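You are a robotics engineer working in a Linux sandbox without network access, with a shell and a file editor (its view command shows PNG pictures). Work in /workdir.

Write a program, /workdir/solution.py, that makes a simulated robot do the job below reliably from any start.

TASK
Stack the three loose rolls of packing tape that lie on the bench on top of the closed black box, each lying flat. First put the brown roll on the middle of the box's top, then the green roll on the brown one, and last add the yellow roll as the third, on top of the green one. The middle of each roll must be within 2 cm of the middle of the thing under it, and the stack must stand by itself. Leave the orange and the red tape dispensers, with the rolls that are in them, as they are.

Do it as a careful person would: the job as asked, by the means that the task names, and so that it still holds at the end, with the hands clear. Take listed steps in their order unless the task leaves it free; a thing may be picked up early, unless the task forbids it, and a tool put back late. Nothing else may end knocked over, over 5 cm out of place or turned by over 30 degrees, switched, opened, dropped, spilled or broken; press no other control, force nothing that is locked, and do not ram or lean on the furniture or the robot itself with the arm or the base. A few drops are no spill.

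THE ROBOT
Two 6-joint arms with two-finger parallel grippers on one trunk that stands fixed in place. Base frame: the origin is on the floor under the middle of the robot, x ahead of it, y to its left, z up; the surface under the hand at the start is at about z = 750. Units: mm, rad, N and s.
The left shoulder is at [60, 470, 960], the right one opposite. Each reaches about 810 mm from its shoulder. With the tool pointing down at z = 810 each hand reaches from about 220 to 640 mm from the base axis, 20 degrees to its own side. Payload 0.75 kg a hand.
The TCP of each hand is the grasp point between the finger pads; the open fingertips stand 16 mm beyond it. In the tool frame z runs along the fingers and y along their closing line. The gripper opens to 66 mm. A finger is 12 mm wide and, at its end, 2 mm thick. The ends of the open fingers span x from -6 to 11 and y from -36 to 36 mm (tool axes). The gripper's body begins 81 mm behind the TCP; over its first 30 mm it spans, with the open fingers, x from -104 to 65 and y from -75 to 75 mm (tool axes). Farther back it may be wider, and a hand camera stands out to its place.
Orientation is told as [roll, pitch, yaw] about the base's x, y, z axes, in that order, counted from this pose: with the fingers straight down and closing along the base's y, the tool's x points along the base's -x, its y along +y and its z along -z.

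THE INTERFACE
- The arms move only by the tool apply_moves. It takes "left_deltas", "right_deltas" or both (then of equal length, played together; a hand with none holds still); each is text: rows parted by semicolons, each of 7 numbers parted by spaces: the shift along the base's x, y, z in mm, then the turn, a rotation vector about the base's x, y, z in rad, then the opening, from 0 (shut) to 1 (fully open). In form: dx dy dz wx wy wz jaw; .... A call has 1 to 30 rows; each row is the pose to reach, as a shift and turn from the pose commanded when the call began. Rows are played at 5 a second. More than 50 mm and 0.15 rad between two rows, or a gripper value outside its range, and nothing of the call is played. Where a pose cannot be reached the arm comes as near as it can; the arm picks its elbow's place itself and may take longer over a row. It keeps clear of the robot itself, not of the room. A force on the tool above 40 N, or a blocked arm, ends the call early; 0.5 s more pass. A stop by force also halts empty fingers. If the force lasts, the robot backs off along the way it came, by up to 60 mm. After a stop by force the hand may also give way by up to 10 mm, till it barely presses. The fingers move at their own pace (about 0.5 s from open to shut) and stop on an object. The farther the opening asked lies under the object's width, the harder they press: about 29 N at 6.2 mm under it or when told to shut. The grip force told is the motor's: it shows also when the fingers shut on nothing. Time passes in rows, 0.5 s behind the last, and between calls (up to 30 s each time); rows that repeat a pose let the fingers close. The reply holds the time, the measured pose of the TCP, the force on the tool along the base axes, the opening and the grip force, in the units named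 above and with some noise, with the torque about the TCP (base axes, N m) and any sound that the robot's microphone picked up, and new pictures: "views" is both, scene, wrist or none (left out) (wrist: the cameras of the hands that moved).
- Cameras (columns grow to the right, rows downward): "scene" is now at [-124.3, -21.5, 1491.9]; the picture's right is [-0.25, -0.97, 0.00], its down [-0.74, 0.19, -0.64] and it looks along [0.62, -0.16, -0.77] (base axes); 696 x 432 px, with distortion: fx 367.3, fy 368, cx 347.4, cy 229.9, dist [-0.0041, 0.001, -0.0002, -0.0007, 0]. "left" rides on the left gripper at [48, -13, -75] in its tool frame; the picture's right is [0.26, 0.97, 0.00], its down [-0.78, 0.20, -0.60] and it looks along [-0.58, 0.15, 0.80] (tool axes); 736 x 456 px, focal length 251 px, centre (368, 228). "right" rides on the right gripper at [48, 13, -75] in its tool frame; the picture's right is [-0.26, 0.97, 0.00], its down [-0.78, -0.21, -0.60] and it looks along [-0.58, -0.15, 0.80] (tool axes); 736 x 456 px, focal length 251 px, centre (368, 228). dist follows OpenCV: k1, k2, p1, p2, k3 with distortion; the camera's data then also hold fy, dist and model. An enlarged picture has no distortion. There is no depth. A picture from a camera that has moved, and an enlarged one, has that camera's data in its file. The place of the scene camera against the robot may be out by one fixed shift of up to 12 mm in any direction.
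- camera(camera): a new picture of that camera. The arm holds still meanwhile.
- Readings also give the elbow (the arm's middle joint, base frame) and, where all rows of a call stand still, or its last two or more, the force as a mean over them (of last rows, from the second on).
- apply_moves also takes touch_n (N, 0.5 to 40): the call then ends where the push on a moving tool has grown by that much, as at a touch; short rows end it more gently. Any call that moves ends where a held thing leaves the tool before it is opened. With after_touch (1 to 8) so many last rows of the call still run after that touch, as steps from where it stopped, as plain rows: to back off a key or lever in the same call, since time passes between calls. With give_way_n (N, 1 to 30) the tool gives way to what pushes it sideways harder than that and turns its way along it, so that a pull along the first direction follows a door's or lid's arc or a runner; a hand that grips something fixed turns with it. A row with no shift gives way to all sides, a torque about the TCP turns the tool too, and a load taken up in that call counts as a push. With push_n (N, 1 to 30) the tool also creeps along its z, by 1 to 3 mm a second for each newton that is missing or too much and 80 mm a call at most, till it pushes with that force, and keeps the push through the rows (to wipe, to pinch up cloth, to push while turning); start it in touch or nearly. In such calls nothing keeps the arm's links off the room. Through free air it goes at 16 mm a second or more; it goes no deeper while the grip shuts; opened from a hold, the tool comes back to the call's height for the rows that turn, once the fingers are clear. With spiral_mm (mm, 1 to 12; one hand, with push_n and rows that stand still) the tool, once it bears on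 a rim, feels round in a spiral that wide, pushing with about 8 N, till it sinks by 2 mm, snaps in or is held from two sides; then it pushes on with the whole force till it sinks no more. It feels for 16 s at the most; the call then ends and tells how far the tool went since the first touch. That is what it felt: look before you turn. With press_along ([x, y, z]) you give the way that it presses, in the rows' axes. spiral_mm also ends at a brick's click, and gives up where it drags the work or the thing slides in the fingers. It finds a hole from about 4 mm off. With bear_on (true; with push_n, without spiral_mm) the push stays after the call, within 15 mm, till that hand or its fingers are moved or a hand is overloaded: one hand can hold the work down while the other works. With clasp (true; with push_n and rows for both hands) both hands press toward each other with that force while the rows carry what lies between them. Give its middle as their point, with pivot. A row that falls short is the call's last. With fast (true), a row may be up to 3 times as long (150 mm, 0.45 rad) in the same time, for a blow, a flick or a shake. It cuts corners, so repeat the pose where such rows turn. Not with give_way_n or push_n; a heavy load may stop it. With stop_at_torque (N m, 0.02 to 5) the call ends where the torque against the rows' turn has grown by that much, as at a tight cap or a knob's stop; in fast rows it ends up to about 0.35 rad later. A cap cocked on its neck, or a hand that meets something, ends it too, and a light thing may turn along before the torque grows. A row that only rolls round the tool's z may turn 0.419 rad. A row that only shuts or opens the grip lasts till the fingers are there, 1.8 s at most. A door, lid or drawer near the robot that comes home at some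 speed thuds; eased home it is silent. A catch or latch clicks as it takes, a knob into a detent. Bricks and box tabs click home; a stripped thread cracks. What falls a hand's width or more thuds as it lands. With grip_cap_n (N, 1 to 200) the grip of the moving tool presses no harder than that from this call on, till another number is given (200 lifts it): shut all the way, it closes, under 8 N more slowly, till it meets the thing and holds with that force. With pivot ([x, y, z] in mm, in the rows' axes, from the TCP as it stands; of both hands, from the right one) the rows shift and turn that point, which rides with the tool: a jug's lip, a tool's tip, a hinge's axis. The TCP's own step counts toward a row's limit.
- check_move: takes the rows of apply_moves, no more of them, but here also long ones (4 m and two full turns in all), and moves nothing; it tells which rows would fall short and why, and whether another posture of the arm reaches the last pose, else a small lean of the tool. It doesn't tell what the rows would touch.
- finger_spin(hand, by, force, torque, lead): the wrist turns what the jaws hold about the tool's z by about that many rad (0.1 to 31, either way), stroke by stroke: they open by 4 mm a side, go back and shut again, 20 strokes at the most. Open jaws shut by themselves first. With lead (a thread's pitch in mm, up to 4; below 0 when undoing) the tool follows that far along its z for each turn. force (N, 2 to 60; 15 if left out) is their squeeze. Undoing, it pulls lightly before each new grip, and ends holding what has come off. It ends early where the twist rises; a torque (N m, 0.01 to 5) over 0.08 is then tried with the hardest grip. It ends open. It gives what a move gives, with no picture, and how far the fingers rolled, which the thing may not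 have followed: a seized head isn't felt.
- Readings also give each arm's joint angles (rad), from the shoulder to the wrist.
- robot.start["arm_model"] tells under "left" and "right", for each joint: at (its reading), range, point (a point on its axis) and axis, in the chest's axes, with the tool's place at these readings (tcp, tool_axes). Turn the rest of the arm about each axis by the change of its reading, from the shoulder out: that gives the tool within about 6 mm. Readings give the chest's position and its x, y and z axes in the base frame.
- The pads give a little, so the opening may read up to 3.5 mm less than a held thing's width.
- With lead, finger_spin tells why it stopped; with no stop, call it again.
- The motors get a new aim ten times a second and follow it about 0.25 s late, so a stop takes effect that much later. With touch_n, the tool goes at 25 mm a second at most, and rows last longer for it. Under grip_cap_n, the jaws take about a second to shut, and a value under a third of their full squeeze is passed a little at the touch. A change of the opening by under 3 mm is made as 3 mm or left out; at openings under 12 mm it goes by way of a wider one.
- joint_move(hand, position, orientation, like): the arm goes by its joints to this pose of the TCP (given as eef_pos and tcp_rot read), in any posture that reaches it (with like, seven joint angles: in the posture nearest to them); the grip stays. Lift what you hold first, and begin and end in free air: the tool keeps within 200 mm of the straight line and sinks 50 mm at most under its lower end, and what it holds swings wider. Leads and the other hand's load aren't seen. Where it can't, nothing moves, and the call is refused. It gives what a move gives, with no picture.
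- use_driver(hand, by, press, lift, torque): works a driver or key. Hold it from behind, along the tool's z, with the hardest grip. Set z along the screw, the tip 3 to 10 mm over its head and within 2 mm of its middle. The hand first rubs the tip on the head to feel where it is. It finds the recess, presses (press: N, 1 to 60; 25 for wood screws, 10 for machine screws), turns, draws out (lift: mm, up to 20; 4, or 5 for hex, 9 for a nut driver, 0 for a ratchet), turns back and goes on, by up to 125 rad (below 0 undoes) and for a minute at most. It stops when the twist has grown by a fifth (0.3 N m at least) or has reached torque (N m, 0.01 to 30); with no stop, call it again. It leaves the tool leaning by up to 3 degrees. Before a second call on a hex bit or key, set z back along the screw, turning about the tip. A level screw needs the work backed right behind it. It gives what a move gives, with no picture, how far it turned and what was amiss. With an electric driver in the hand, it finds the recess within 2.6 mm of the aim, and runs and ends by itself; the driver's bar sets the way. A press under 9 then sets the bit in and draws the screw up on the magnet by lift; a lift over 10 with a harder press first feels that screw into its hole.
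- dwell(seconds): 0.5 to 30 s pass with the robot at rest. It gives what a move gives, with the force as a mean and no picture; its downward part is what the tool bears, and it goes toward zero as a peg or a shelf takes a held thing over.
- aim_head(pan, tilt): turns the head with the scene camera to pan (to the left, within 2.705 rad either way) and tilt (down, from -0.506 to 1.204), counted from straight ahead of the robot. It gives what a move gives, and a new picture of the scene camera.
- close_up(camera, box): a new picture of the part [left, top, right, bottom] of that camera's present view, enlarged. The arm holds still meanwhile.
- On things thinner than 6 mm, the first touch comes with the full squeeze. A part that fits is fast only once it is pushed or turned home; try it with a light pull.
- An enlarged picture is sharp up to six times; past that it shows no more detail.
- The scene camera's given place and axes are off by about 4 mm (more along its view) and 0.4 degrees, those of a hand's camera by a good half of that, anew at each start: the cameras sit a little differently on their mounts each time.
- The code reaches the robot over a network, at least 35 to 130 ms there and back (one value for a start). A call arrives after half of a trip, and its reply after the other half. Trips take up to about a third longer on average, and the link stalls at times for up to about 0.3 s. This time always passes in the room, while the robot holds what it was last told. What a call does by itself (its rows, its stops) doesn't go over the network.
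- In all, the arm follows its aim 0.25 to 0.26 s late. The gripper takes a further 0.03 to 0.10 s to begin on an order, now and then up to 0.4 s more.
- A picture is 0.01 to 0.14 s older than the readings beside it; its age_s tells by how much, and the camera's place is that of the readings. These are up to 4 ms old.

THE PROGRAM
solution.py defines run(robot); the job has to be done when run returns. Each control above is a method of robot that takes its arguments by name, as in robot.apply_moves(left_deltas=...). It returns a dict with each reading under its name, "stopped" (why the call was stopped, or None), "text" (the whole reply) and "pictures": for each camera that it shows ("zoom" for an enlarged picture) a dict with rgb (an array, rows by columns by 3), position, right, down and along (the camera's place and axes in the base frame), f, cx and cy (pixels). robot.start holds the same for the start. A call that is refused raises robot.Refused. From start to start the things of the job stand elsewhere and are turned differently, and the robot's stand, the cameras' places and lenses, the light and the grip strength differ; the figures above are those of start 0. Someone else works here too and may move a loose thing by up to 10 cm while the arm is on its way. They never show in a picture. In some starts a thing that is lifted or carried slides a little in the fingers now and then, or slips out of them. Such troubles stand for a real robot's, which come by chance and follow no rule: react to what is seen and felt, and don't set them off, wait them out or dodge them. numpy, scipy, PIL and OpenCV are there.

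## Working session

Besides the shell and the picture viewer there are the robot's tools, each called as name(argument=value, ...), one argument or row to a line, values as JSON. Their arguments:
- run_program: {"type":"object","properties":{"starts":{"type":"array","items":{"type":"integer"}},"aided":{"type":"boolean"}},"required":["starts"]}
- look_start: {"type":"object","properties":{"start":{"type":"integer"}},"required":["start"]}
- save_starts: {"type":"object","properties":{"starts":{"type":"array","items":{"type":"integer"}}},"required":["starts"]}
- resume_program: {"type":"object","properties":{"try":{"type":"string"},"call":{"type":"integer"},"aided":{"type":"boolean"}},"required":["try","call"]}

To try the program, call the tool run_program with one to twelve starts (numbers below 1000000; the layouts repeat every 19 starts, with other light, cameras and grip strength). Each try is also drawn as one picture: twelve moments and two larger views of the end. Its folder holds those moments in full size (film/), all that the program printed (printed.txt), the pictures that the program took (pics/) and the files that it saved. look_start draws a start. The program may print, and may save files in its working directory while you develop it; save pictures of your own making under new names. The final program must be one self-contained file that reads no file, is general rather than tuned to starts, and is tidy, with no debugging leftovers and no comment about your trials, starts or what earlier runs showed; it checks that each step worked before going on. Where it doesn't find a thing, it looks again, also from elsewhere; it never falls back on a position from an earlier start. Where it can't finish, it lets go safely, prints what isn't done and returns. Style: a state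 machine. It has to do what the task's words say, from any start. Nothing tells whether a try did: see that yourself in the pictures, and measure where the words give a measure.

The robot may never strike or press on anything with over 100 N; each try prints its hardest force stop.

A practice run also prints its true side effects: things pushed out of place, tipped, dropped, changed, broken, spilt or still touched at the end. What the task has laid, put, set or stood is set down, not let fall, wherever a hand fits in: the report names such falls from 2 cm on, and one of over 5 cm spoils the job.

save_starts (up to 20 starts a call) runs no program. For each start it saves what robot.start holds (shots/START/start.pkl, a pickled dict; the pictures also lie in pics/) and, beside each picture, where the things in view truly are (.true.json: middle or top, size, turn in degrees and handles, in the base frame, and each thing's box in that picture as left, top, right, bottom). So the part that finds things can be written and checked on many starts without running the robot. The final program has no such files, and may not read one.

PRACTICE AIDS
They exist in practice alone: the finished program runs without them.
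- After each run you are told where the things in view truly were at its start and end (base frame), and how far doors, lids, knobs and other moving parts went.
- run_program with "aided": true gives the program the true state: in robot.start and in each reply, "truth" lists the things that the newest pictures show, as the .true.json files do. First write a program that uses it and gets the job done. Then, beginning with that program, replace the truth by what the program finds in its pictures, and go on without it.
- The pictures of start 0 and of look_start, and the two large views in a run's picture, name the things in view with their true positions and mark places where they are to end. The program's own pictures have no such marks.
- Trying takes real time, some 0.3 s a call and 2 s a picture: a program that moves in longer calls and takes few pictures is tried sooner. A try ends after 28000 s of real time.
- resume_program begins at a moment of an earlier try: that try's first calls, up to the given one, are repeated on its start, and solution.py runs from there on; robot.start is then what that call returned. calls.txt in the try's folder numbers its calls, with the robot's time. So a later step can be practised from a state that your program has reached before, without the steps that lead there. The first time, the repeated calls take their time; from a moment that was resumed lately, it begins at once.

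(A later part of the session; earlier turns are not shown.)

run_program(
  starts=[7600,38001,95002,133003,247004,361005,475006,589007,703008,817009],
)

```text
start 7600: the program ran to its end; ended at 100 s after 70 calls; force stops 0; side effects: none; picture: runs/023_start7600/film.png
truly, at the start (base frame, mm): tape roll middle [340.0, 90.0, 774.0], turned -90.0 degrees; tape box middle [307.0, -114.0, 800.0], turned 27.0 degrees; tape roll middle [330.0, -280.0, 774.0], turned -90.0 degrees; tape roll middle [530.0, -250.0, 774.0], turned -90.0 degrees; tape dispenser middle [390.0, -448.0, 783.0], turned -60.0 degrees; tape dispenser middle [716.0, -430.0, 783.0], turned -2.0 degrees; green tape roll middle [348.0, -445.0, 784.0], turned to -0.0 degrees (shut 0.0, open 360.0); used tape strip middle [642.0, 46.0, 768.0], its own corners [[663.0, -79.0, 750.0], [658.0, 172.0, 791.0], [620.0, 171.0, 777.0], [625.0, -80.0, 750.0]], 100% lying open; anti-slip strip pack middle [242.0, -465.0, 757.0], turned -88.0 degrees; yellow tape roll middle [692.0, -462.0, 784.0], turned to -0.0 degrees (shut 0.0, open 360.0); shoe box middle [412.0, -657.0, 790.0], turned -90.0 degrees; stretch film roll middle [475.0, -669.0, 776.0], turned -120.0 degrees
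truly, at the end (base frame, mm): tape roll middle [307.0, -112.0, 874.0], turned -79.0 degrees; tape box middle [307.0, -114.0, 800.0], turned 27.0 degrees; tape roll middle [308.0, -113.0, 922.0], turned -72.0 degrees; tape roll middle [308.0, -113.0, 970.0], turned -67.0 degrees; tape dispenser middle [390.0, -448.0, 783.0], turned -60.0 degrees; tape dispenser middle [716.0, -430.0, 783.0], turned -2.0 degrees; green tape roll middle [348.0, -445.0, 784.0], turned to -0.0 degrees (shut 0.0, open 360.0); anti-slip strip pack middle [242.0, -465.0, 757.0], turned -88.0 degrees; shoe box middle [412.0, -657.0, 790.0], turned -90.0 degrees; stretch film roll middle [475.0, -669.0, 776.0], turned -120.0 degrees
truly, parts that move: green tape roll turns from 0 (shut) to 360 (open) degrees: -0 at the start, -0 to -0 on the way, -0 at the end; yellow tape roll turns from 0 (shut) to 360 (open) degrees: -0 at the start, -0 to -0 on the way, -0 at the end; tare key slides from 0 (shut) to 3 (open) mm: -0 at the start, -0 to -0 on the way, -0 at the end; scale power key slides from 0 (shut) to 3 (open) mm: -0 at the start, -0 to -0 on the way, -0 at the end; printer power key slides from 0 (shut) to 3 (open) mm: -0 at the start, -0 to -0 on the way, -0 at the end
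taking the brown roll with the right hand
taking the green roll with the right hand
taking the yellow roll with the right hand
done; off the middle by brown 2 mm, green 2 mm, yellow 1 mm

start 38001: the program ran to its end; ended at 106 s after 78 calls; force stops 0; side effects: none; picture: runs/023_start38001/film.png
truly, at the start (base frame, mm): tape roll middle [340.0, 140.0, 774.0], turned -90.0 degrees; tape box middle [315.0, -56.0, 800.0], turned 158.0 degrees; tape roll middle [330.0, -230.0, 774.0], turned -90.0 degrees; tape roll middle [530.0, -200.0, 774.0], turned -90.0 degrees; tape dispenser middle [376.0, -377.0, 783.0], turned 89.0 degrees; tape dispenser middle [631.0, -374.0, 783.0], turned -63.0 degrees; green tape roll middle [410.0, -401.0, 784.0], turned to -0.0 degrees (shut 0.0, open 360.0); yellow tape roll middle [592.0, -367.0, 784.0], turned to -0.0 degrees (shut 0.0, open 360.0); anti-slip strip pack middle [242.0, -415.0, 757.0], turned -89.0 degrees; used tape strip middle [643.0, 96.0, 768.0], its own corners [[663.0, -29.0, 750.0], [658.0, 222.0, 791.0], [620.0, 221.0, 777.0], [625.0, -30.0, 750.0]], 100% lying open; shoe box middle [412.0, -607.0, 790.0], turned -90.0 degrees; stretch film roll middle [475.0, -619.0, 776.0], turned -120.0 degrees
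truly, at the end (base frame, mm): tape roll middle [314.0, -55.0, 874.0], turned -55.0 degrees; tape box middle [315.0, -56.0, 800.0], turned 158.0 degrees; tape roll middle [314.0, -54.0, 922.0], turned -102.0 degrees; tape roll middle [317.0, -54.0, 970.0], turned -55.0 degrees; tape dispenser middle [376.0, -377.0, 783.0], turned 89.0 degrees; tape dispenser middle [631.0, -374.0, 783.0], turned -63.0 degrees; green tape roll middle [410.0, -401.0, 784.0], turned to -0.0 degrees (shut 0.0, open 360.0); anti-slip strip pack middle [242.0, -415.0, 757.0], turned -89.0 degrees; shoe box middle [412.0, -607.0, 790.0], turned -90.0 degrees; stretch film roll middle [475.0, -619.0, 776.0], turned -120.0 degrees; yellow tape roll middle [592.0, -367.0, 784.0], turned to -0.0 degrees (shut 0.0, open 360.0)
truly, parts that move: green tape roll turns from 0 (shut) to 360 (open) degrees: -0 at the start, -0 to -0 on the way, -0 at the end; yellow tape roll turns from 0 (shut) to 360 (open) degrees: -0 at the start, -0 to -0 on the way, -0 at the end; tare key slides from 0 (shut) to 3 (open) mm: -0 at the start, -0 to -0 on the way, -0 at the end; scale power key slides from 0 (shut) to 3 (open) mm: -0 at the start, -0 to -0 on the way, -0 at the end; printer power key slides from 0 (shut) to 3 (open) mm: -0 at the start, -0 to -0 on the way, -0 at the end
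taking the brown roll with the left hand
taking the green roll with the right hand
taking the yellow roll with the right hand
done; off the middle by brown 2 mm, green 1 mm, yellow 3 mm

start 95002: the program ran to its end; ended at 110 s after 78 calls; force stops 0; side effects: none; picture: runs/023_start95002/film.png
truly, at the start (base frame, mm): tape roll middle [340.0, 190.0, 774.0], turned -90.0 degrees; tape box middle [319.0, -17.0, 800.0], turned -72.0 degrees; tape roll middle [330.0, -180.0, 774.0], turned -90.0 degrees; tape roll middle [530.0, -150.0, 774.0], turned -90.0 degrees; tape dispenser middle [374.0, -348.0, 783.0], turned -100.0 degrees; tape dispenser middle [651.0, -331.0, 783.0], turned 9.0 degrees; green tape roll middle [344.0, -319.0, 784.0], turned to -0.0 degrees (shut 0.0, open 360.0); anti-slip strip pack middle [242.0, -365.0, 757.0], turned -89.0 degrees; yellow tape roll middle [633.0, -367.0, 784.0], turned to -0.0 degrees (shut 0.0, open 360.0); shoe box middle [412.0, -557.0, 790.0], turned -90.0 degrees
truly, at the end (base frame, mm): tape roll middle [319.0, -18.0, 874.0], turned -93.0 degrees; tape box middle [319.0, -17.0, 800.0], turned -72.0 degrees; tape roll middle [318.0, -17.0, 922.0], turned -107.0 degrees; tape roll middle [320.0, -18.0, 970.0], turned -81.0 degrees; tape dispenser middle [374.0, -348.0, 783.0], turned -100.0 degrees; tape dispenser middle [651.0, -331.0, 783.0], turned 9.0 degrees; green tape roll middle [344.0, -319.0, 784.0], turned to -0.0 degrees (shut 0.0, open 360.0); shoe box middle [412.0, -557.0, 790.0], turned -90.0 degrees; anti-slip strip pack middle [242.0, -365.0, 757.0], turned -89.0 degrees; stretch film roll middle [475.0, -569.0, 776.0], turned -120.0 degrees; yellow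 tape roll middle [633.0, -367.0, 784.0], turned to -0.0 degrees (shut 0.0, open 360.0)
truly, parts that move: green tape roll turns from 0 (shut) to 360 (open) degrees: -0 at the start, -0 to -0 on the way, -0 at the end; yellow tape roll turns from 0 (shut) to 360 (open) degrees: -0 at the start, -0 to -0 on the way, -0 at the end; tare key slides from 0 (shut) to 3 (open) mm: -0 at the start, -0 to -0 on the way, -0 at the end; scale power key slides from 0 (shut) to 3 (open) mm: -0 at the start, -0 to -0 on the way, -0 at the end; printer power key slides from 0 (shut) to 3 (open) mm: -0 at the start, -0 to -0 on the way, -0 at the end
taking the brown roll with the left hand
taking the green roll with the right hand
taking the yellow roll with the right hand
done; off the middle by brown 2 mm, green 2 mm, yellow 2 mm

start 133003: the program ran to its end; ended at 112 s after 82 calls; force stops 0; side effects: none; picture: runs/023_start133003/film.png
truly, at the start (base frame, mm): tape roll middle [390.0, 140.0, 774.0], turned -90.0 degrees; tape box middle [355.0, -65.0, 800.0], turned -137.0 degrees; tape roll middle [380.0, -230.0, 774.0], turned -90.0 degrees; tape roll middle [580.0, -200.0, 774.0], turned -90.0 degrees; tape dispenser middle [478.0, -413.0, 783.0], turned -4.0 degrees; tape dispenser middle [744.0, -512.0, 783.0], turned -25.0 degrees; anti-slip strip pack middle [292.0, -415.0, 757.0], turned -88.0 degrees; green tape roll middle [452.0, -445.0, 784.0], turned to -0.0 degrees (shut 0.0, open 360.0)
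truly, at the end (base frame, mm): tape roll middle [354.0, -66.0, 874.0], turned -49.0 degrees; tape box middle [355.0, -65.0, 800.0], turned -137.0 degrees; tape roll middle [356.0, -66.0, 922.0], turned -79.0 degrees; tape roll middle [356.0, -66.0, 970.0], turned -32.0 degrees; tape dispenser middle [478.0, -413.0, 783.0], turned -4.0 degrees; tape dispenser middle [744.0, -512.0, 783.0], turned -25.0 degrees; anti-slip strip pack middle [292.0, -415.0, 757.0], turned -88.0 degrees; green tape roll middle [452.0, -445.0, 784.0], turned to -0.0 degrees (shut 0.0, open 360.0); shoe box middle [462.0, -607.0, 790.0], turned -90.0 degrees; stretch film roll middle [525.0, -619.0, 776.0], turned -120.0 degrees
truly, parts that move: green tape roll turns from 0 (shut) to 360 (open) degrees: -0 at the start, -0 to -0 on the way, -0 at the end; yellow tape roll turns from 0 (shut) to 360 (open) degrees: -0 at the start, -0 to -0 on the way, -0 at the end; tare key slides from 0 (shut) to 3 (open) mm: -0 at the start, -0 to -0 on the way, -0 at the end; scale power key slides from 0 (shut) to 3 (open) mm: -0 at the start, -0 to -0 on the way, -0 at the end; printer power key slides from 0 (shut) to 3 (open) mm: -0 at the start, -0 to -0 on the way, -0 at the end
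taking the brown roll with the left hand
taking the green roll with the right hand
taking the yellow roll with the right hand
done; off the middle by brown 2 mm, green 3 mm, yellow 1 mm

start 247004: the program ran to its end; ended at 111 s after 82 calls; force stops 0; side effects: none; picture: runs/023_start247004/film.png
truly, at the start (base frame, mm): tape roll middle [340.0, 190.0, 774.0], turned -90.0 degrees; tape box middle [346.0, -18.0, 800.0], turned -165.0 degrees; tape roll middle [330.0, -180.0, 774.0], turned -90.0 degrees; tape roll middle [530.0, -150.0, 774.0], turned -90.0 degrees; tape dispenser middle [365.0, -369.0, 783.0], turned -90.0 degrees; tape dispenser middle [678.0, -418.0, 783.0], turned 92.0 degrees; green tape roll middle [330.0, -346.0, 784.0], turned to -0.0 degrees (shut 0.0, open 360.0); anti-slip strip pack middle [242.0, -365.0, 757.0], turned -89.0 degrees; used tape strip middle [643.0, 146.0, 768.0], its own corners [[663.0, 21.0, 750.0], [658.0, 272.0, 791.0], [620.0, 271.0, 777.0], [625.0, 20.0, 750.0]], 100% lying open
truly, at the end (base frame, mm): tape roll middle [347.0, -19.0, 874.0], turned -71.0 degrees; tape box middle [346.0, -18.0, 800.0], turned -165.0 degrees; tape roll middle [349.0, -17.0, 922.0], turned -104.0 degrees; tape roll middle [350.0, -19.0, 970.0], turned -76.0 degrees; tape dispenser middle [365.0, -369.0, 783.0], turned -90.0 degrees; tape dispenser middle [678.0, -418.0, 783.0], turned 92.0 degrees; green tape roll middle [330.0, -346.0, 784.0], turned to -0.0 degrees (shut 0.0, open 360.0); shoe box middle [412.0, -557.0, 790.0], turned -90.0 degrees; anti-slip strip pack middle [242.0, -365.0, 757.0], turned -89.0 degrees; stretch film roll middle [475.0, -569.0, 776.0], turned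 -120.0 degrees
truly, parts that move: green tape roll turns from 0 (shut) to 360 (open) degrees: -0 at the start, -0 to -0 on the way, -0 at the end; yellow tape roll turns from 0 (shut) to 360 (open) degrees: -0 at the start, -0 to -0 on the way, -0 at the end; tare key slides from 0 (shut) to 3 (open) mm: -0 at the start, -0 to -0 on the way, -0 at the end; scale power key slides from 0 (shut) to 3 (open) mm: -0 at the start, -0 to -0 on the way, -0 at the end; printer power key slides from 0 (shut) to 3 (open) mm: -0 at the start, -0 to -0 on the way, -0 at the end
taking the brown roll with the left hand
taking the green roll with the right hand
taking the yellow roll with the right hand
done; off the middle by brown 1 mm, green 2 mm, yellow 2 mm

start 361005: the program ran to its end; ended at 105 s after 70 calls; force stops 0; side effects: none; picture: runs/023_start361005/film.png
truly, at the start (base frame, mm): tape roll middle [340.0, 140.0, 774.0], turned -90.0 degrees; tape box middle [297.0, -76.0, 800.0], turned 161.0 degrees; tape roll middle [330.0, -230.0, 774.0], turned -90.0 degrees; tape roll middle [530.0, -200.0, 774.0], turned -90.0 degrees; tape dispenser middle [382.0, -415.0, 783.0], turned -96.0 degrees; tape dispenser middle [699.0, -453.0, 783.0], turned -16.0 degrees; green tape roll middle [351.0, -388.0, 784.0], turned to -0.0 degrees (shut 0.0, open 360.0); yellow tape roll middle [668.0, -478.0, 784.0], turned to -0.0 degrees (shut 0.0, open 360.0); shoe box middle [412.0, -607.0, 790.0], turned -90.0 degrees; stretch film roll middle [475.0, -619.0, 776.0], turned -120.0 degrees; anti-slip strip pack middle [242.0, -415.0, 757.0], turned -89.0 degrees; used tape strip middle [643.0, 96.0, 768.0], its own corners [[663.0,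 -29.0, 750.0], [658.0, 222.0, 791.0], [620.0, 221.0, 777.0], [625.0, -30.0, 750.0]], 100% lying open
truly, at the end (base frame, mm): tape roll middle [298.0, -77.0, 874.0], turned -52.0 degrees; tape box middle [297.0, -76.0, 800.0], turned 161.0 degrees; tape roll middle [298.0, -77.0, 922.0], turned -67.0 degrees; tape roll middle [298.0, -78.0, 970.0], turned -64.0 degrees; tape dispenser middle [382.0, -415.0, 783.0], turned -96.0 degrees; tape dispenser middle [699.0, -453.0, 783.0], turned -16.0 degrees; green tape roll middle [351.0, -388.0, 784.0], turned to -0.0 degrees (shut 0.0, open 360.0); anti-slip strip pack middle [242.0, -415.0, 757.0], turned -89.0 degrees; shoe box middle [412.0, -607.0, 790.0], turned -90.0 degrees; stretch film roll middle [475.0, -619.0, 776.0], turned -120.0 degrees
truly, parts that move: green tape roll turns from 0 (shut) to 360 (open) degrees: -0 at the start, -0 to -0 on the way, -0 at the end; yellow tape roll turns from 0 (shut) to 360 (open) degrees: -0 at the start, -0 to -0 on the way, -0 at the end; tare key slides from 0 (shut) to 3 (open) mm: -0 at the start, -0 to -0 on the way, -0 at the end; scale power key slides from 0 (shut) to 3 (open) mm: -0 at the start, -0 to -0 on the way, -0 at the end; printer power key slides from 0 (shut) to 3 (open) mm: -0 at the start, -0 to -0 on the way, -0 at the end
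taking the brown roll with the left hand
taking the green roll with the right hand
taking the yellow roll with the right hand
done; off the middle by brown 2 mm, green 0 mm, yellow 0 mm

start 475006: the program ran to its end; ended at 119 s after 82 calls; force stops 0; side effects: none; picture: runs/023_start475006/film.png
truly, at the start (base frame, mm): tape roll middle [340.0, 190.0, 774.0], turned -90.0 degrees; tape box middle [318.0, -19.0, 800.0], turned -93.0 degrees; tape roll middle [330.0, -180.0, 774.0], turned -90.0 degrees; tape roll middle [530.0, -150.0, 774.0], turned -90.0 degrees; tape dispenser middle [368.0, -339.0, 783.0], turned 4.0 degrees; tape dispenser middle [671.0, -430.0, 783.0], turned -69.0 degrees; green tape roll middle [347.0, -375.0, 784.0], turned to -0.0 degrees (shut 0.0, open 360.0); anti-slip strip pack middle [242.0, -365.0, 757.0], turned -89.0 degrees; yellow tape roll middle [632.0, -420.0, 784.0], turned to -0.0 degrees (shut 0.0, open 360.0); shoe box middle [412.0, -557.0, 790.0], turned -90.0 degrees
truly, at the end (base frame, mm): tape roll middle [316.0, -19.0, 874.0], turned -81.0 degrees; tape box middle [318.0, -19.0, 800.0], turned -93.0 degrees; tape roll middle [317.0, -20.0, 922.0], turned -106.0 degrees; tape roll middle [318.0, -20.0, 970.0], turned -77.0 degrees; tape dispenser middle [368.0, -339.0, 783.0], turned 4.0 degrees; tape dispenser middle [671.0, -430.0, 783.0], turned -69.0 degrees; green tape roll middle [347.0, -375.0, 784.0], turned to -0.0 degrees (shut 0.0, open 360.0); shoe box middle [412.0, -557.0, 790.0], turned -90.0 degrees; anti-slip strip pack middle [242.0, -365.0, 757.0], turned -89.0 degrees; stretch film roll middle [475.0, -569.0, 776.0], turned -120.0 degrees; yellow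 tape roll middle [632.0, -420.0, 784.0], turned to -0.0 degrees (shut 0.0, open 360.0)
truly, parts that move: green tape roll turns from 0 (shut) to 360 (open) degrees: -0 at the start, -0 to -0 on the way, -0 at the end; yellow tape roll turns from 0 (shut) to 360 (open) degrees: -0 at the start, -0 to -0 on the way, -0 at the end; tare key slides from 0 (shut) to 3 (open) mm: -0 at the start, -0 to -0 on the way, -0 at the end; scale power key slides from 0 (shut) to 3 (open) mm: -0 at the start, -0 to -0 on the way, -0 at the end; printer power key slides from 0 (shut) to 3 (open) mm: -0 at the start, -0 to -0 on the way, -0 at the end
taking the brown roll with the left hand
taking the green roll with the right hand
taking the yellow roll with the right hand
done; off the middle by brown 3 mm, green 1 mm, yellow 1 mm

start 589007: the program ran to its end; ended at 111 s after 76 calls; force stops 0; side effects: none; picture: runs/023_start589007/film.png
truly, at the start (base frame, mm): tape roll middle [340.0, 190.0, 774.0], turned -90.0 degrees; tape box middle [320.0, -24.0, 800.0], turned -19.0 degrees; tape roll middle [330.0, -180.0, 774.0], turned -90.0 degrees; tape roll middle [530.0, -150.0, 774.0], turned -90.0 degrees; tape dispenser middle [365.0, -369.0, 783.0], turned -90.0 degrees; tape dispenser middle [703.0, -424.0, 783.0], turned -171.0 degrees; green tape roll middle [330.0, -346.0, 784.0], turned to -0.0 degrees (shut 0.0, open 360.0); used tape strip middle [642.0, 146.0, 768.0], its own corners [[663.0, 21.0, 750.0], [658.0, 272.0, 791.0], [620.0, 271.0, 777.0], [625.0, 20.0, 750.0]], 100% lying open; anti-slip strip pack middle [242.0, -365.0, 757.0], turned -88.0 degrees
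truly, at the end (base frame, mm): tape roll middle [321.0, -23.0, 874.0], turned -70.0 degrees; tape box middle [320.0, -24.0, 800.0], turned -19.0 degrees; tape roll middle [322.0, -23.0, 922.0], turned -124.0 degrees; tape roll middle [325.0, -23.0, 970.0], turned -68.0 degrees; tape dispenser middle [365.0, -369.0, 783.0], turned -90.0 degrees; tape dispenser middle [703.0, -424.0, 783.0], turned -171.0 degrees; green tape roll middle [330.0, -346.0, 784.0], turned to -0.0 degrees (shut 0.0, open 360.0); shoe box middle [412.0, -557.0, 790.0], turned -90.0 degrees; anti-slip strip pack middle [242.0, -365.0, 757.0], turned -88.0 degrees; stretch film roll middle [475.0, -569.0, 776.0], turned -120.0 degrees
truly, parts that move: green tape roll turns from 0 (shut) to 360 (open) degrees: -0 at the start, -0 to -0 on the way, -0 at the end; yellow tape roll turns from 0 (shut) to 360 (open) degrees: -0 at the start, -0 to -0 on the way, -0 at the end; tare key slides from 0 (shut) to 3 (open) mm: -0 at the start, -0 to -0 on the way, -0 at the end; scale power key slides from 0 (shut) to 3 (open) mm: -0 at the start, -0 to -0 on the way, -0 at the end; printer power key slides from 0 (shut) to 3 (open) mm: -0 at the start, -0 to -0 on the way, -0 at the end
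taking the brown roll with the left hand
taking the green roll with the right hand
taking the yellow roll with the right hand
done; off the middle by brown 1 mm, green 1 mm, yellow 4 mm

start 703008: the program ran to its end; ended at 107 s after 80 calls; force stops 0; side effects: none; picture: runs/023_start703008/film.png
truly, at the start (base frame, mm): tape roll middle [340.0, 90.0, 774.0], turned -90.0 degrees; tape box middle [345.0, -119.0, 800.0], turned -128.0 degrees; tape roll middle [330.0, -280.0, 774.0], turned -90.0 degrees; tape roll middle [530.0, -250.0, 774.0], turned -90.0 degrees; tape dispenser middle [365.0, -469.0, 783.0], turned -90.0 degrees; tape dispenser middle [673.0, -513.0, 783.0], turned 16.0 degrees; green tape roll middle [330.0, -446.0, 784.0], turned to -0.0 degrees (shut 0.0, open 360.0); anti-slip strip pack middle [242.0, -465.0, 757.0], turned -88.0 degrees; used tape strip middle [642.0, 46.0, 768.0], its own corners [[663.0, -79.0, 750.0], [658.0, 172.0, 791.0], [620.0, 171.0, 777.0], [625.0, -80.0, 750.0]], 100% lying open; shoe box middle [412.0, -657.0, 790.0], turned -90.0 degrees; stretch film roll middle [475.0, -669.0, 776.0], turned -120.0 degrees; yellow tape roll middle [660.0, -551.0, 784.0], turned to -0.0 degrees (shut 0.0, open 360.0)
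truly, at the end (base frame, mm): tape roll middle [346.0, -118.0, 874.0], turned -84.0 degrees; tape box middle [345.0, -119.0, 800.0], turned -128.0 degrees; tape roll middle [348.0, -117.0, 922.0], turned -72.0 degrees; tape roll middle [349.0, -118.0, 970.0], turned -70.0 degrees; tape dispenser middle [365.0, -469.0, 783.0], turned -90.0 degrees; tape dispenser middle [673.0, -513.0, 783.0], turned 16.0 degrees; green tape roll middle [330.0, -446.0, 784.0], turned to -0.0 degrees (shut 0.0, open 360.0); anti-slip strip pack middle [242.0, -465.0, 757.0], turned -88.0 degrees; shoe box middle [412.0, -657.0, 790.0], turned -90.0 degrees; stretch film roll middle [475.0, -669.0, 776.0], turned -120.0 degrees
truly, parts that move: green tape roll turns from 0 (shut) to 360 (open) degrees: -0 at the start, -0 to -0 on the way, -0 at the end; yellow tape roll turns from 0 (shut) to 360 (open) degrees: -0 at the start, -0 to -0 on the way, -0 at the end; scale power key slides from 0 (shut) to 3 (open) mm: -0 at the start, -0 to -0 on the way, -0 at the end; tare key slides from 0 (shut) to 3 (open) mm: -0 at the start, -0 to -0 on the way, -0 at the end
taking the brown roll with the right hand
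taking the green roll with the right hand
taking the yellow roll with the right hand
done; off the middle by brown 2 mm, green 1 mm, yellow 2 mm

start 817009: the program ran to its end; ended at 103 s after 73 calls; force stops 0; side effects: none; picture: runs/023_start817009/film.png
truly, at the start (base frame, mm): tape roll middle [340.0, 90.0, 774.0], turned -90.0 degrees; tape box middle [342.0, -119.0, 800.0], turned -54.0 degrees; tape roll middle [330.0, -280.0, 774.0], turned -90.0 degrees; tape roll middle [530.0, -250.0, 774.0], turned -90.0 degrees; tape dispenser middle [372.0, -476.0, 783.0], turned -80.0 degrees; tape dispenser middle [668.0, -420.0, 783.0], turned 54.0 degrees; green tape roll middle [334.0, -459.0, 784.0], turned to -0.0 degrees (shut 0.0, open 360.0); anti-slip strip pack middle [242.0, -465.0, 757.0], turned -89.0 degrees; shoe box middle [412.0, -657.0, 790.0], turned -90.0 degrees; stretch film roll middle [475.0, -669.0, 776.0], turned -120.0 degrees; yellow tape roll middle [680.0, -458.0, 784.0], turned to -0.0 degrees (shut 0.0, open 360.0)
truly, at the end (base frame, mm): tape roll middle [342.0, -119.0, 874.0], turned -56.0 degrees; tape box middle [342.0, -119.0, 800.0], turned -54.0 degrees; tape roll middle [342.0, -119.0, 922.0], turned -87.0 degrees; tape roll middle [343.0, -120.0, 970.0], turned -73.0 degrees; tape dispenser middle [372.0, -476.0, 783.0], turned -80.0 degrees; tape dispenser middle [668.0, -420.0, 783.0], turned 54.0 degrees; green tape roll middle [334.0, -459.0, 784.0], turned to -0.0 degrees (shut 0.0, open 360.0); anti-slip strip pack middle [242.0, -465.0, 757.0], turned -89.0 degrees; shoe box middle [412.0, -657.0, 790.0], turned -90.0 degrees; stretch film roll middle [475.0, -669.0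, 776.0], turned -120.0 degrees
truly, parts that move: green tape roll turns from 0 (shut) to 360 (open) degrees: -0 at the start, -0 to -0 on the way, -0 at the end; yellow tape roll turns from 0 (shut) to 360 (open) degrees: -0 at the start, -0 to -0 on the way, -0 at the end; scale power key slides from 0 (shut) to 3 (open) mm: -0 at the start, -0 to -0 on the way, -0 at the end; tare key slides from 0 (shut) to 3 (open) mm: -0 at the start, -0 to -0 on the way, -0 at the end
taking the brown roll with the right hand
taking the green roll with the right hand
taking the yellow roll with the right hand
done; off the middle by brown 1 mm, green 1 mm, yellow 1 mm
```

run_program(
  starts=[931010,19011,57012,171013,285014,399015,513016,627017,741018],
)

```text
start 931010: the program ran to its end; ended at 100 s after 70 calls; force stops 0; side effects: none; picture: runs/024_start931010/film.png
truly, at the start (base frame, mm): tape roll middle [390.0, 140.0, 774.0], turned -90.0 degrees; tape box middle [369.0, -79.0, 800.0], turned -175.0 degrees; tape roll middle [380.0, -230.0, 774.0], turned -90.0 degrees; tape roll middle [580.0, -200.0, 774.0], turned -90.0 degrees; tape dispenser middle [403.0, -417.0, 783.0], turned 3.0 degrees; tape dispenser middle [724.0, -585.0, 783.0], turned -142.0 degrees; green tape roll middle [381.0, -452.0, 784.0], turned to -0.0 degrees (shut 0.0, open 360.0); anti-slip strip pack middle [292.0, -415.0, 757.0], turned -89.0 degrees
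truly, at the end (base frame, mm): tape roll middle [369.0, -79.0, 874.0], turned -74.0 degrees; tape box middle [369.0, -79.0, 800.0], turned -175.0 degrees; tape roll middle [370.0, -80.0, 922.0], turned -113.0 degrees; tape roll middle [370.0, -81.0, 970.0], turned -76.0 degrees; tape dispenser middle [403.0, -417.0, 783.0], turned 3.0 degrees; tape dispenser middle [724.0, -585.0, 783.0], turned -142.0 degrees; green tape roll middle [381.0, -452.0, 784.0], turned to -0.0 degrees (shut 0.0, open 360.0); anti-slip strip pack middle [292.0, -415.0, 757.0], turned -89.0 degrees; shoe box middle [462.0, -607.0, 790.0], turned -90.0 degrees; stretch film roll middle [525.0, -619.0, 776.0], turned -120.0 degrees
truly, parts that move: green tape roll turns from 0 (shut) to 360 (open) degrees: -0 at the start, -0 to -0 on the way, -0 at the end; yellow tape roll turns from 0 (shut) to 360 (open) degrees: -0 at the start, -0 to -0 on the way, -0 at the end; tare key slides from 0 (shut) to 3 (open) mm: -0 at the start, -0 to -0 on the way, -0 at the end; scale power key slides from 0 (shut) to 3 (open) mm: -0 at the start, -0 to -0 on the way, -0 at the end; printer power key slides from 0 (shut) to 3 (open) mm: -0 at the start, -0 to -0 on the way, -0 at the end
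taking the brown roll with the left hand
taking the green roll with the right hand
taking the yellow roll with the right hand
done; off the middle by brown 2 mm, green 2 mm, yellow 1 mm

start 19011: the program ran to its end; ended at 109 s after 78 calls; force stops 0; side effects: none; picture: runs/024_start19011/film.png
truly, at the start (base frame, mm): tape roll middle [340.0, 240.0, 774.0], turned -90.0 degrees; tape box middle [334.0, 28.0, 800.0], turned -70.0 degrees; tape roll middle [330.0, -130.0, 774.0], turned -90.0 degrees; tape roll middle [530.0, -100.0, 774.0], turned -90.0 degrees; tape dispenser middle [383.0, -303.0, 783.0], turned 2.0 degrees; tape dispenser middle [643.0, -295.0, 783.0], turned 35.0 degrees; used tape strip middle [643.0, 196.0, 768.0], its own corners [[663.0, 71.0, 750.0], [658.0, 322.0, 791.0], [620.0, 321.0, 777.0], [625.0, 70.0, 750.0]], 100% lying open; green tape roll middle [361.0, -338.0, 784.0], turned to -0.0 degrees (shut 0.0, open 360.0); anti-slip strip pack middle [242.0, -315.0, 757.0], turned -89.0 degrees
truly, at the end (base frame, mm): tape roll middle [336.0, 28.0, 874.0], turned -88.0 degrees; tape box middle [334.0, 28.0, 800.0], turned -70.0 degrees; tape roll middle [338.0, 28.0, 922.0], turned -142.0 degrees; tape roll middle [340.0, 27.0, 970.0], turned -75.0 degrees; tape dispenser middle [383.0, -303.0, 783.0], turned 2.0 degrees; tape dispenser middle [643.0, -295.0, 783.0], turned 35.0 degrees; shoe box middle [412.0, -507.0, 790.0], turned -90.0 degrees; green tape roll middle [361.0, -338.0, 784.0], turned to -0.0 degrees (shut 0.0, open 360.0); stretch film roll middle [475.0, -519.0, 776.0], turned -120.0 degrees; anti-slip strip pack middle [242.0, -315.0, 757.0], turned -89.0 degrees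; left long flap of the shipping carton middle [500.0, -833.0, 910.0], turned to 104.0 degrees (shut 0.0, open 170.0)
truly, parts that move: green tape roll turns from 0 (shut) to 360 (open) degrees: -0 at the start, -0 to -0 on the way, -0 at the end; left long flap of the shipping carton turns from 0 (shut) to 170 (open) degrees: 104 at the start, 104 to 104 on the way, 104 at the end; yellow tape roll turns from 0 (shut) to 360 (open) degrees: -0 at the start, -0 to -0 on the way, -0 at the end; tare key slides from 0 (shut) to 3 (open) mm: -0 at the start, -0 to -0 on the way, -0 at the end; scale power key slides from 0 (shut) to 3 (open) mm: -0 at the start, -0 to -0 on the way, -0 at the end; printer power key slides from 0 (shut) to 3 (open) mm: -0 at the start, -0 to -0 on the way, -0 at the end
taking the brown roll with the left hand
taking the green roll with the right hand
taking the yellow roll with the right hand
done; off the middle by brown 2 mm, green 2 mm, yellow 3 mm

start 57012: the program ran to its end; ended at 110 s after 78 calls; force stops 0; side effects: none; picture: runs/024_start57012/film.png
truly, at the start (base frame, mm): tape roll middle [340.0, 140.0, 774.0], turned -90.0 degrees; tape box middle [307.0, -54.0, 800.0], turned -2.0 degrees; tape roll middle [330.0, -230.0, 774.0], turned -90.0 degrees; tape roll middle [530.0, -200.0, 774.0], turned -90.0 degrees; tape dispenser middle [365.0, -419.0, 783.0], turned -90.0 degrees; tape dispenser middle [615.0, -391.0, 783.0], turned -60.0 degrees; green tape roll middle [330.0, -396.0, 784.0], turned to -0.0 degrees (shut 0.0, open 360.0); anti-slip strip pack middle [242.0, -415.0, 757.0], turned -89.0 degrees; yellow tape roll middle [575.0, -386.0, 784.0], turned to -0.0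 degrees (shut 0.0, open 360.0); used tape strip middle [643.0, 96.0, 768.0], its own corners [[663.0, -29.0, 750.0], [658.0, 222.0, 791.0], [620.0, 221.0, 777.0], [625.0, -30.0, 750.0]], 100% lying open
truly, at the end (base frame, mm): tape roll middle [307.0, -54.0, 874.0], turned -98.0 degrees; tape box middle [307.0, -54.0, 800.0], turned -2.0 degrees; tape roll middle [309.0, -55.0, 922.0], turned -94.0 degrees; tape roll middle [310.0, -55.0, 970.0], turned -76.0 degrees; tape dispenser middle [365.0, -419.0, 783.0], turned -90.0 degrees; tape dispenser middle [615.0, -391.0, 783.0], turned -60.0 degrees; green tape roll middle [330.0, -396.0, 784.0], turned to -0.0 degrees (shut 0.0, open 360.0); anti-slip strip pack middle [242.0, -415.0, 757.0], turned -89.0 degrees; shoe box middle [412.0, -607.0, 790.0], turned -90.0 degrees; stretch film roll middle [475.0, -619.0, 776.0], turned -120.0 degrees; yellow tape roll middle [575.0, -386.0, 784.0], turned to -0.0 degrees (shut 0.0, open 360.0)
truly, parts that move: green tape roll turns from 0 (shut) to 360 (open) degrees: -0 at the start, -0 to -0 on the way, -0 at the end; yellow tape roll turns from 0 (shut) to 360 (open) degrees: -0 at the start, -0 to -0 on the way, -0 at the end; tare key slides from 0 (shut) to 3 (open) mm: -0 at the start, -0 to -0 on the way, -0 at the end; scale power key slides from 0 (shut) to 3 (open) mm: -0 at the start, -0 to -0 on the way, -0 at the end
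taking the brown roll with the left hand
taking the green roll with the right hand
taking the yellow roll with the right hand
done; off the middle by brown 1 mm, green 2 mm, yellow 1 mm

start 171013: the program ran to its end; ended at 99 s after 68 calls; force stops 0; side effects: none; picture: runs/024_start171013/film.png
truly, at the start (base frame, mm): tape roll middle [340.0, 140.0, 774.0], turned -90.0 degrees; tape box middle [338.0, -56.0, 800.0], turned -110.0 degrees; tape roll middle [330.0, -230.0, 774.0], turned -90.0 degrees; tape roll middle [530.0, -200.0, 774.0], turned -90.0 degrees; tape dispenser middle [365.0, -419.0, 783.0], turned -90.0 degrees; tape dispenser middle [674.0, -590.0, 783.0], turned -75.0 degrees; green tape roll middle [330.0, -396.0, 784.0], turned to -0.0 degrees (shut 0.0, open 360.0); anti-slip strip pack middle [242.0, -415.0, 757.0], turned -89.0 degrees; used tape strip middle [643.0, 96.0, 768.0], its own corners [[663.0, -29.0, 750.0], [658.0, 222.0, 791.0], [620.0, 221.0, 777.0], [625.0, -30.0, 750.0]], 100% lying open; shoe box middle [412.0, -607.0, 790.0], turned -90.0 degrees; stretch film roll middle [475.0, -619.0, 776.0], turned -120.0 degrees; yellow tape roll middle [637.0, -576.0, 784.0], turned to -0.0 degrees (shut 0.0, open 360.0)
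truly, at the end (base frame, mm): tape roll middle [338.0, -58.0, 874.0], turned -60.0 degrees; tape box middle [338.0, -56.0, 800.0], turned -110.0 degrees; tape roll middle [340.0, -57.0, 922.0], turned -100.0 degrees; tape roll middle [341.0, -56.0, 970.0], turned -66.0 degrees; tape dispenser middle [365.0, -419.0, 783.0], turned -90.0 degrees; tape dispenser middle [674.0, -590.0, 783.0], turned -75.0 degrees; green tape roll middle [330.0, -396.0, 784.0], turned to -0.0 degrees (shut 0.0, open 360.0); anti-slip strip pack middle [242.0, -415.0, 757.0], turned -89.0 degrees; shoe box middle [412.0, -607.0, 790.0], turned -90.0 degrees; stretch film roll middle [475.0, -619.0, 776.0], turned -120.0 degrees; yellow tape roll middle [637.0, -576.0, 784.0], turned to -0.0 degrees (shut 0.0, open 360.0)
truly, parts that move: green tape roll turns from 0 (shut) to 360 (open) degrees: -0 at the start, -0 to -0 on the way, -0 at the end; yellow tape roll turns from 0 (shut) to 360 (open) degrees: -0 at the start, -0 to -0 on the way, -0 at the end; tare key slides from 0 (shut) to 3 (open) mm: -0 at the start, -0 to -0 on the way, -0 at the end; scale power key slides from 0 (shut) to 3 (open) mm: -0 at the start, -0 to -0 on the way, -0 at the end; printer power key slides from 0 (shut) to 3 (open) mm: -0 at the start, -0 to -0 on the way, -0 at the end
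taking the brown roll with the left hand
taking the green roll with the right hand
taking the yellow roll with the right hand
done; off the middle by brown 2 mm, green 2 mm, yellow 2 mm

start 285014: the program ran to its end; ended at 110 s after 76 calls; force stops 0; side effects: none; picture: runs/024_start285014/film.png
truly, at the start (base frame, mm): tape roll middle [340.0, 190.0, 774.0], turned -90.0 degrees; tape box middle [265.0, -27.0, 800.0], turned -96.0 degrees; tape roll middle [330.0, -180.0, 774.0], turned -90.0 degrees; tape roll middle [530.0, -150.0, 774.0], turned -90.0 degrees; tape dispenser middle [365.0, -369.0, 783.0], turned -90.0 degrees; tape dispenser middle [696.0, -467.0, 783.0], turned -81.0 degrees; green tape roll middle [330.0, -346.0, 784.0], turned to -0.0 degrees (shut 0.0, open 360.0); anti-slip strip pack middle [242.0, -365.0, 757.0], turned -88.0 degrees; used tape strip middle [642.0, 146.0, 768.0], its own corners [[663.0, 21.0, 750.0], [658.0, 272.0, 791.0], [620.0, 271.0, 777.0], [625.0, 20.0, 750.0]], 100% lying open; shoe box middle [412.0, -557.0, 790.0], turned -90.0 degrees
truly, at the end (base frame, mm): tape roll middle [264.0, -27.0, 874.0], turned -115.0 degrees; tape box middle [265.0, -27.0, 800.0], turned -96.0 degrees; tape roll middle [266.0, -27.0, 922.0], turned -73.0 degrees; tape roll middle [268.0, -27.0, 970.0], turned -58.0 degrees; tape dispenser middle [365.0, -369.0, 783.0], turned -90.0 degrees; tape dispenser middle [696.0, -467.0, 783.0], turned -81.0 degrees; green tape roll middle [330.0, -346.0, 784.0], turned to -0.0 degrees (shut 0.0, open 360.0); shoe box middle [412.0, -557.0, 790.0], turned -90.0 degrees; anti-slip strip pack middle [242.0, -365.0, 757.0], turned -88.0 degrees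; stretch film roll middle [475.0, -569.0, 776.0], turned -120.0 degrees; yellow tape roll middle [661.0, -449.0, 784.0], turned to -0.0 degrees (shut 0.0, open 360.0)
truly, parts that move: green tape roll turns from 0 (shut) to 360 (open) degrees: -0 at the start, -0 to -0 on the way, -0 at the end; yellow tape roll turns from 0 (shut) to 360 (open) degrees: -0 at the start, -0 to -0 on the way, -0 at the end; tare key slides from 0 (shut) to 3 (open) mm: -0 at the start, -0 to -0 on the way, -0 at the end; scale power key slides from 0 (shut) to 3 (open) mm: -0 at the start, -0 to -0 on the way, -0 at the end
taking the brown roll with the left hand
taking the green roll with the right hand
taking the yellow roll with the right hand
done; off the middle by brown 3 mm, green 2 mm, yellow 1 mm

start 399015: the program ran to its end; ended at 110 s after 78 calls; force stops 0; side effects: none; picture: runs/024_start399015/film.png
truly, at the start (base frame, mm): tape roll middle [340.0, 190.0, 774.0], turned -90.0 degrees; tape box middle [349.0, -5.0, 800.0], turned 64.0 degrees; tape roll middle [330.0, -180.0, 774.0], turned -90.0 degrees; tape roll middle [530.0, -150.0, 774.0], turned -90.0 degrees; tape dispenser middle [397.0, -381.0, 783.0], turned -108.0 degrees; tape dispenser middle [680.0, -397.0, 783.0], turned -39.0 degrees; green tape roll middle [371.0, -348.0, 784.0], turned to -0.0 degrees (shut 0.0, open 360.0); used tape strip middle [643.0, 146.0, 768.0], its own corners [[663.0, 21.0, 750.0], [658.0, 272.0, 791.0], [620.0, 271.0, 777.0], [625.0, 20.0, 750.0]], 100% lying open; anti-slip strip pack middle [242.0, -365.0, 757.0], turned -89.0 degrees
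truly, at the end (base frame, mm): tape roll middle [350.0, -6.0, 874.0], turned -83.0 degrees; tape box middle [349.0, -5.0, 800.0], turned 64.0 degrees; tape roll middle [353.0, -6.0, 922.0], turned -113.0 degrees; tape roll middle [353.0, -7.0, 970.0], turned -86.0 degrees; tape dispenser middle [397.0, -381.0, 783.0], turned -108.0 degrees; tape dispenser middle [680.0, -397.0, 783.0], turned -39.0 degrees; green tape roll middle [371.0, -348.0, 784.0], turned to -0.0 degrees (shut 0.0, open 360.0); shoe box middle [412.0, -557.0, 790.0], turned -90.0 degrees; anti-slip strip pack middle [242.0, -365.0, 757.0], turned -89.0 degrees; stretch film roll middle [475.0, -569.0, 776.0], turned -120.0 degrees; yellow tape roll middle [642.0, -407.0, 784.0], turned to -0.0 degrees (shut 0.0, open 360.0)
truly, parts that move: green tape roll turns from 0 (shut) to 360 (open) degrees: -0 at the start, -0 to -0 on the way, -0 at the end; yellow tape roll turns from 0 (shut) to 360 (open) degrees: -0 at the start, -0 to -0 on the way, -0 at the end; tare key slides from 0 (shut) to 3 (open) mm: -0 at the start, -0 to -0 on the way, -0 at the end; scale power key slides from 0 (shut) to 3 (open) mm: -0 at the start, -0 to -0 on the way, -0 at the end; printer power key slides from 0 (shut) to 3 (open) mm: -0 at the start, -0 to -0 on the way, -0 at the end
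taking the brown roll with the left hand
taking the green roll with the right hand
taking the yellow roll with the right hand
done; off the middle by brown 1 mm, green 2 mm, yellow 1 mm

start 513016: the program ran to its end; ended at 111 s after 80 calls; force stops 0; side effects: none; picture: runs/024_start513016/film.png
truly, at the start (base frame, mm): tape roll middle [340.0, 140.0, 774.0], turned -90.0 degrees; tape box middle [291.0, -67.0, 800.0], turned 97.0 degrees; tape roll middle [330.0, -230.0, 774.0], turned -90.0 degrees; tape roll middle [530.0, -200.0, 774.0], turned -90.0 degrees; tape dispenser middle [402.0, -373.0, 783.0], turned -81.0 degrees; tape dispenser middle [679.0, -444.0, 783.0], turned -142.0 degrees; green tape roll middle [364.0, -355.0, 784.0], turned to -0.0 degrees (shut 0.0, open 360.0); anti-slip strip pack middle [242.0, -415.0, 757.0], turned -88.0 degrees
truly, at the end (base frame, mm): tape roll middle [288.0, -64.0, 874.0], turned -72.0 degrees; tape box middle [291.0, -67.0, 800.0], turned 97.0 degrees; tape roll middle [289.0, -66.0, 922.0], turned -92.0 degrees; tape roll middle [289.0, -66.0, 970.0], turned -67.0 degrees; tape dispenser middle [402.0, -373.0, 783.0], turned -81.0 degrees; tape dispenser middle [679.0, -444.0, 783.0], turned -142.0 degrees; green tape roll middle [364.0, -355.0, 784.0], turned to -0.0 degrees (shut 0.0, open 360.0); anti-slip strip pack middle [242.0, -415.0, 757.0], turned -88.0 degrees; shoe box middle [412.0, -607.0, 790.0], turned -90.0 degrees; stretch film roll middle [475.0, -619.0, 776.0], turned -120.0 degrees
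truly, parts that move: green tape roll turns from 0 (shut) to 360 (open) degrees: -0 at the start, -0 to -0 on the way, -0 at the end; yellow tape roll turns from 0 (shut) to 360 (open) degrees: -0 at the start, -0 to -0 on the way, -0 at the end; tare key slides from 0 (shut) to 3 (open) mm: -0 at the start, -0 to -0 on the way, -0 at the end; scale power key slides from 0 (shut) to 3 (open) mm: -0 at the start, -0 to -0 on the way, -0 at the end; printer power key slides from 0 (shut) to 3 (open) mm: -0 at the start, -0 to -0 on the way, -0 at the end
taking the brown roll with the left hand
taking the green roll with the right hand
taking the yellow roll with the right hand
done; off the middle by brown 5 mm, green 2 mm, yellow 1 mm

start 627017: the program ran to its end; ended at 103 s after 74 calls; force stops 0; side effects: none; picture: runs/024_start627017/film.png
truly, at the start (base frame, mm): tape roll middle [340.0, 190.0, 774.0], turned -90.0 degrees; tape box middle [345.0, -16.0, 800.0], turned -42.0 degrees; tape roll middle [330.0, -180.0, 774.0], turned -90.0 degrees; tape roll middle [530.0, -150.0, 774.0], turned -90.0 degrees; tape dispenser middle [374.0, -354.0, 783.0], turned -169.0 degrees; tape dispenser middle [613.0, -303.0, 783.0], turned 71.0 degrees; green tape roll middle [391.0, -316.0, 784.0], turned to -0.0 degrees (shut 0.0, open 360.0); anti-slip strip pack middle [242.0, -365.0, 757.0], turned -89.0 degrees; used tape strip middle [643.0, 146.0, 768.0], its own corners [[663.0, 21.0, 750.0], [658.0, 272.0, 791.0], [620.0, 271.0, 777.0], [625.0, 20.0, 750.0]], 100% lying open; yellow tape roll middle [636.0, -336.0, 784.0], turned to -0.0 degrees (shut 0.0, open 360.0)
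truly, at the end (base frame, mm): tape roll middle [347.0, -16.0, 874.0], turned -68.0 degrees; tape box middle [345.0, -16.0, 800.0], turned -42.0 degrees; tape roll middle [347.0, -17.0, 922.0], turned -163.0 degrees; tape roll middle [349.0, -16.0, 970.0], turned -62.0 degrees; tape dispenser middle [374.0, -354.0, 783.0], turned -169.0 degrees; tape dispenser middle [613.0, -303.0, 783.0], turned 71.0 degrees; shoe box middle [412.0, -557.0, 790.0], turned -90.0 degrees; anti-slip strip pack middle [242.0, -365.0, 757.0], turned -89.0 degrees; green tape roll middle [391.0, -316.0, 784.0], turned to -0.0 degrees (shut 0.0, open 360.0); stretch film roll middle [475.0, -569.0, 776.0], turned -120.0 degrees; yellow tape roll middle [636.0, -336.0, 784.0], turned to -0.0 degrees (shut 0.0, open 360.0)
truly, parts that move: green tape roll turns from 0 (shut) to 360 (open) degrees: -0 at the start, -0 to -0 on the way, -0 at the end; yellow tape roll turns from 0 (shut) to 360 (open) degrees: -0 at the start, -0 to -0 on the way, -0 at the end; tare key slides from 0 (shut) to 3 (open) mm: -0 at the start, -0 to -0 on the way, -0 at the end; scale power key slides from 0 (shut) to 3 (open) mm: -0 at the start, -0 to -0 on the way, -0 at the end; printer power key slides from 0 (shut) to 3 (open) mm: -0 at the start, -0 to -0 on the way, -0 at the end
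taking the brown roll with the left hand
taking the green roll with the right hand
taking the yellow roll with the right hand
done; off the middle by brown 1 mm, green 1 mm, yellow 2 mm

start 741018: the program ran to its end; ended at 103 s after 74 calls; force stops 0; side effects: none; picture: runs/024_start741018/film.png
truly, at the start (base frame, mm): tape roll middle [340.0, 140.0, 774.0], turned -90.0 degrees; tape box middle [343.0, -70.0, 800.0], turned 2.0 degrees; tape roll middle [330.0, -230.0, 774.0], turned -90.0 degrees; tape roll middle [530.0, -200.0, 774.0], turned -90.0 degrees; tape dispenser middle [412.0, -412.0, 783.0], turned 160.0 degrees; tape dispenser middle [670.0, -367.0, 783.0], turned -1.0 degrees; used tape strip middle [642.0, 96.0, 768.0], its own corners [[663.0, -29.0, 750.0], [658.0, 222.0, 791.0], [620.0, 221.0, 777.0], [625.0, -30.0, 750.0]], 100% lying open; green tape roll middle [446.0, -388.0, 784.0], turned to -0.0 degrees (shut 0.0, open 360.0); anti-slip strip pack middle [242.0, -415.0, 757.0], turned -88.0 degrees
truly, at the end (base frame, mm): tape roll middle [345.0, -71.0, 874.0], turned -42.0 degrees; tape box middle [343.0, -70.0, 800.0], turned 2.0 degrees; tape roll middle [345.0, -71.0, 922.0], turned -72.0 degrees; tape roll middle [345.0, -71.0, 970.0], turned -56.0 degrees; tape dispenser middle [412.0, -412.0, 783.0], turned 160.0 degrees; tape dispenser middle [670.0, -367.0, 783.0], turned -1.0 degrees; anti-slip strip pack middle [242.0, -415.0, 757.0], turned -88.0 degrees; green tape roll middle [446.0, -388.0, 784.0], turned to -0.0 degrees (shut 0.0, open 360.0); shoe box middle [412.0, -607.0, 790.0], turned -90.0 degrees; stretch film roll middle [475.0, -619.0, 776.0], turned -120.0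 degrees; yellow tape roll middle [646.0, -399.0, 784.0], turned to -0.0 degrees (shut 0.0, open 360.0)
truly, parts that move: green tape roll turns from 0 (shut) to 360 (open) degrees: -0 at the start, -0 to -0 on the way, -0 at the end; yellow tape roll turns from 0 (shut) to 360 (open) degrees: -0 at the start, -0 to -0 on the way, -0 at the end; tare key slides from 0 (shut) to 3 (open) mm: -0 at the start, -0 to -0 on the way, -0 at the end; scale power key slides from 0 (shut) to 3 (open) mm: -0 at the start, -0 to -0 on the way, -0 at the end; printer power key slides from 0 (shut) to 3 (open) mm: -0 at the start, -0 to -0 on the way, -0 at the end
taking the brown roll with the left hand
taking the green roll with the right hand
taking the yellow roll with the right hand
done; off the middle by brown 2 mm, green 1 mm, yellow 1 mm
```

View /workdir/runs/023_start589007/film.png

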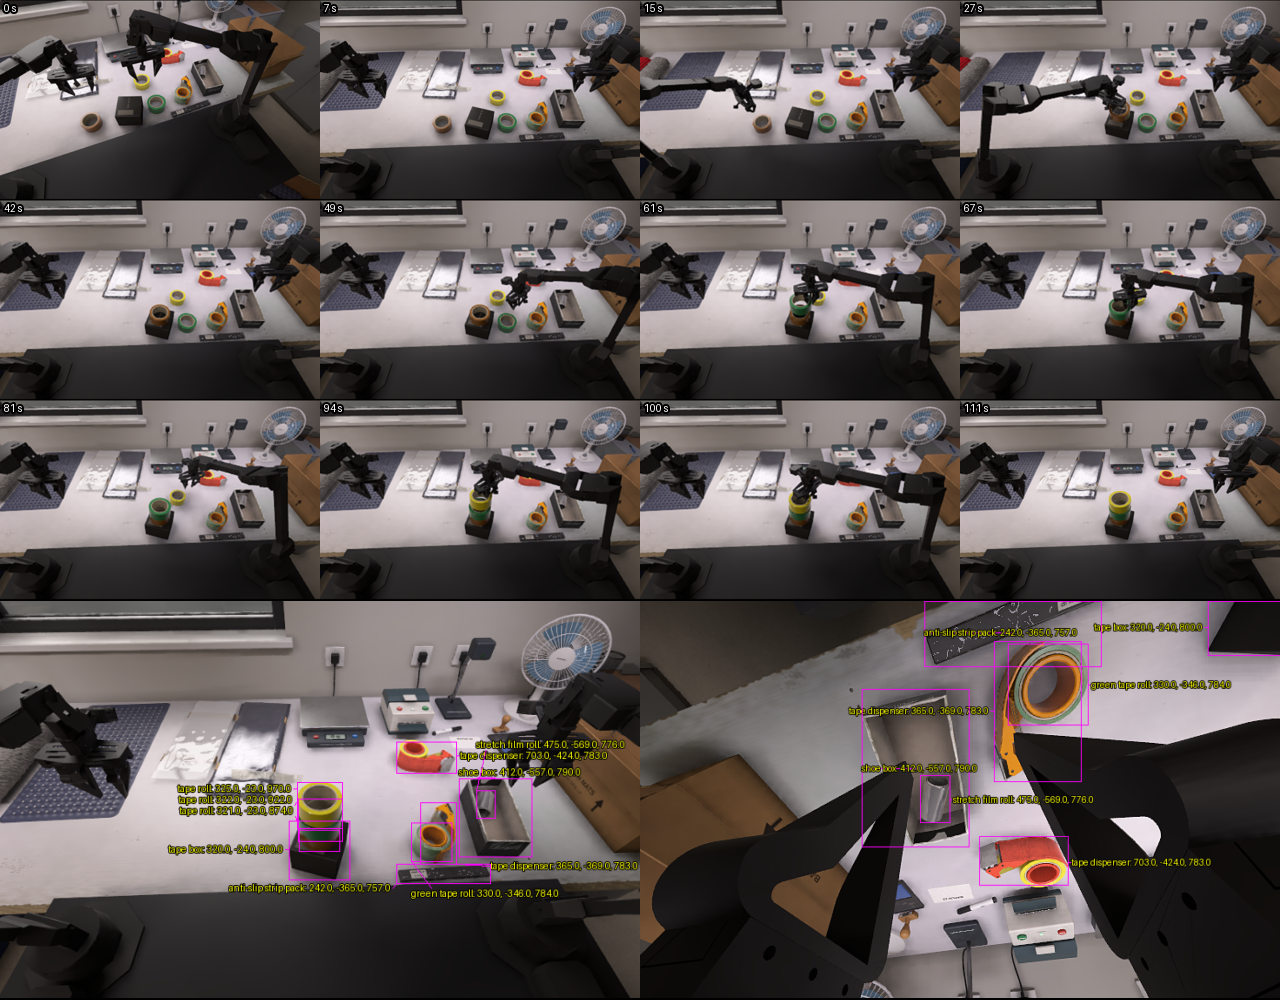

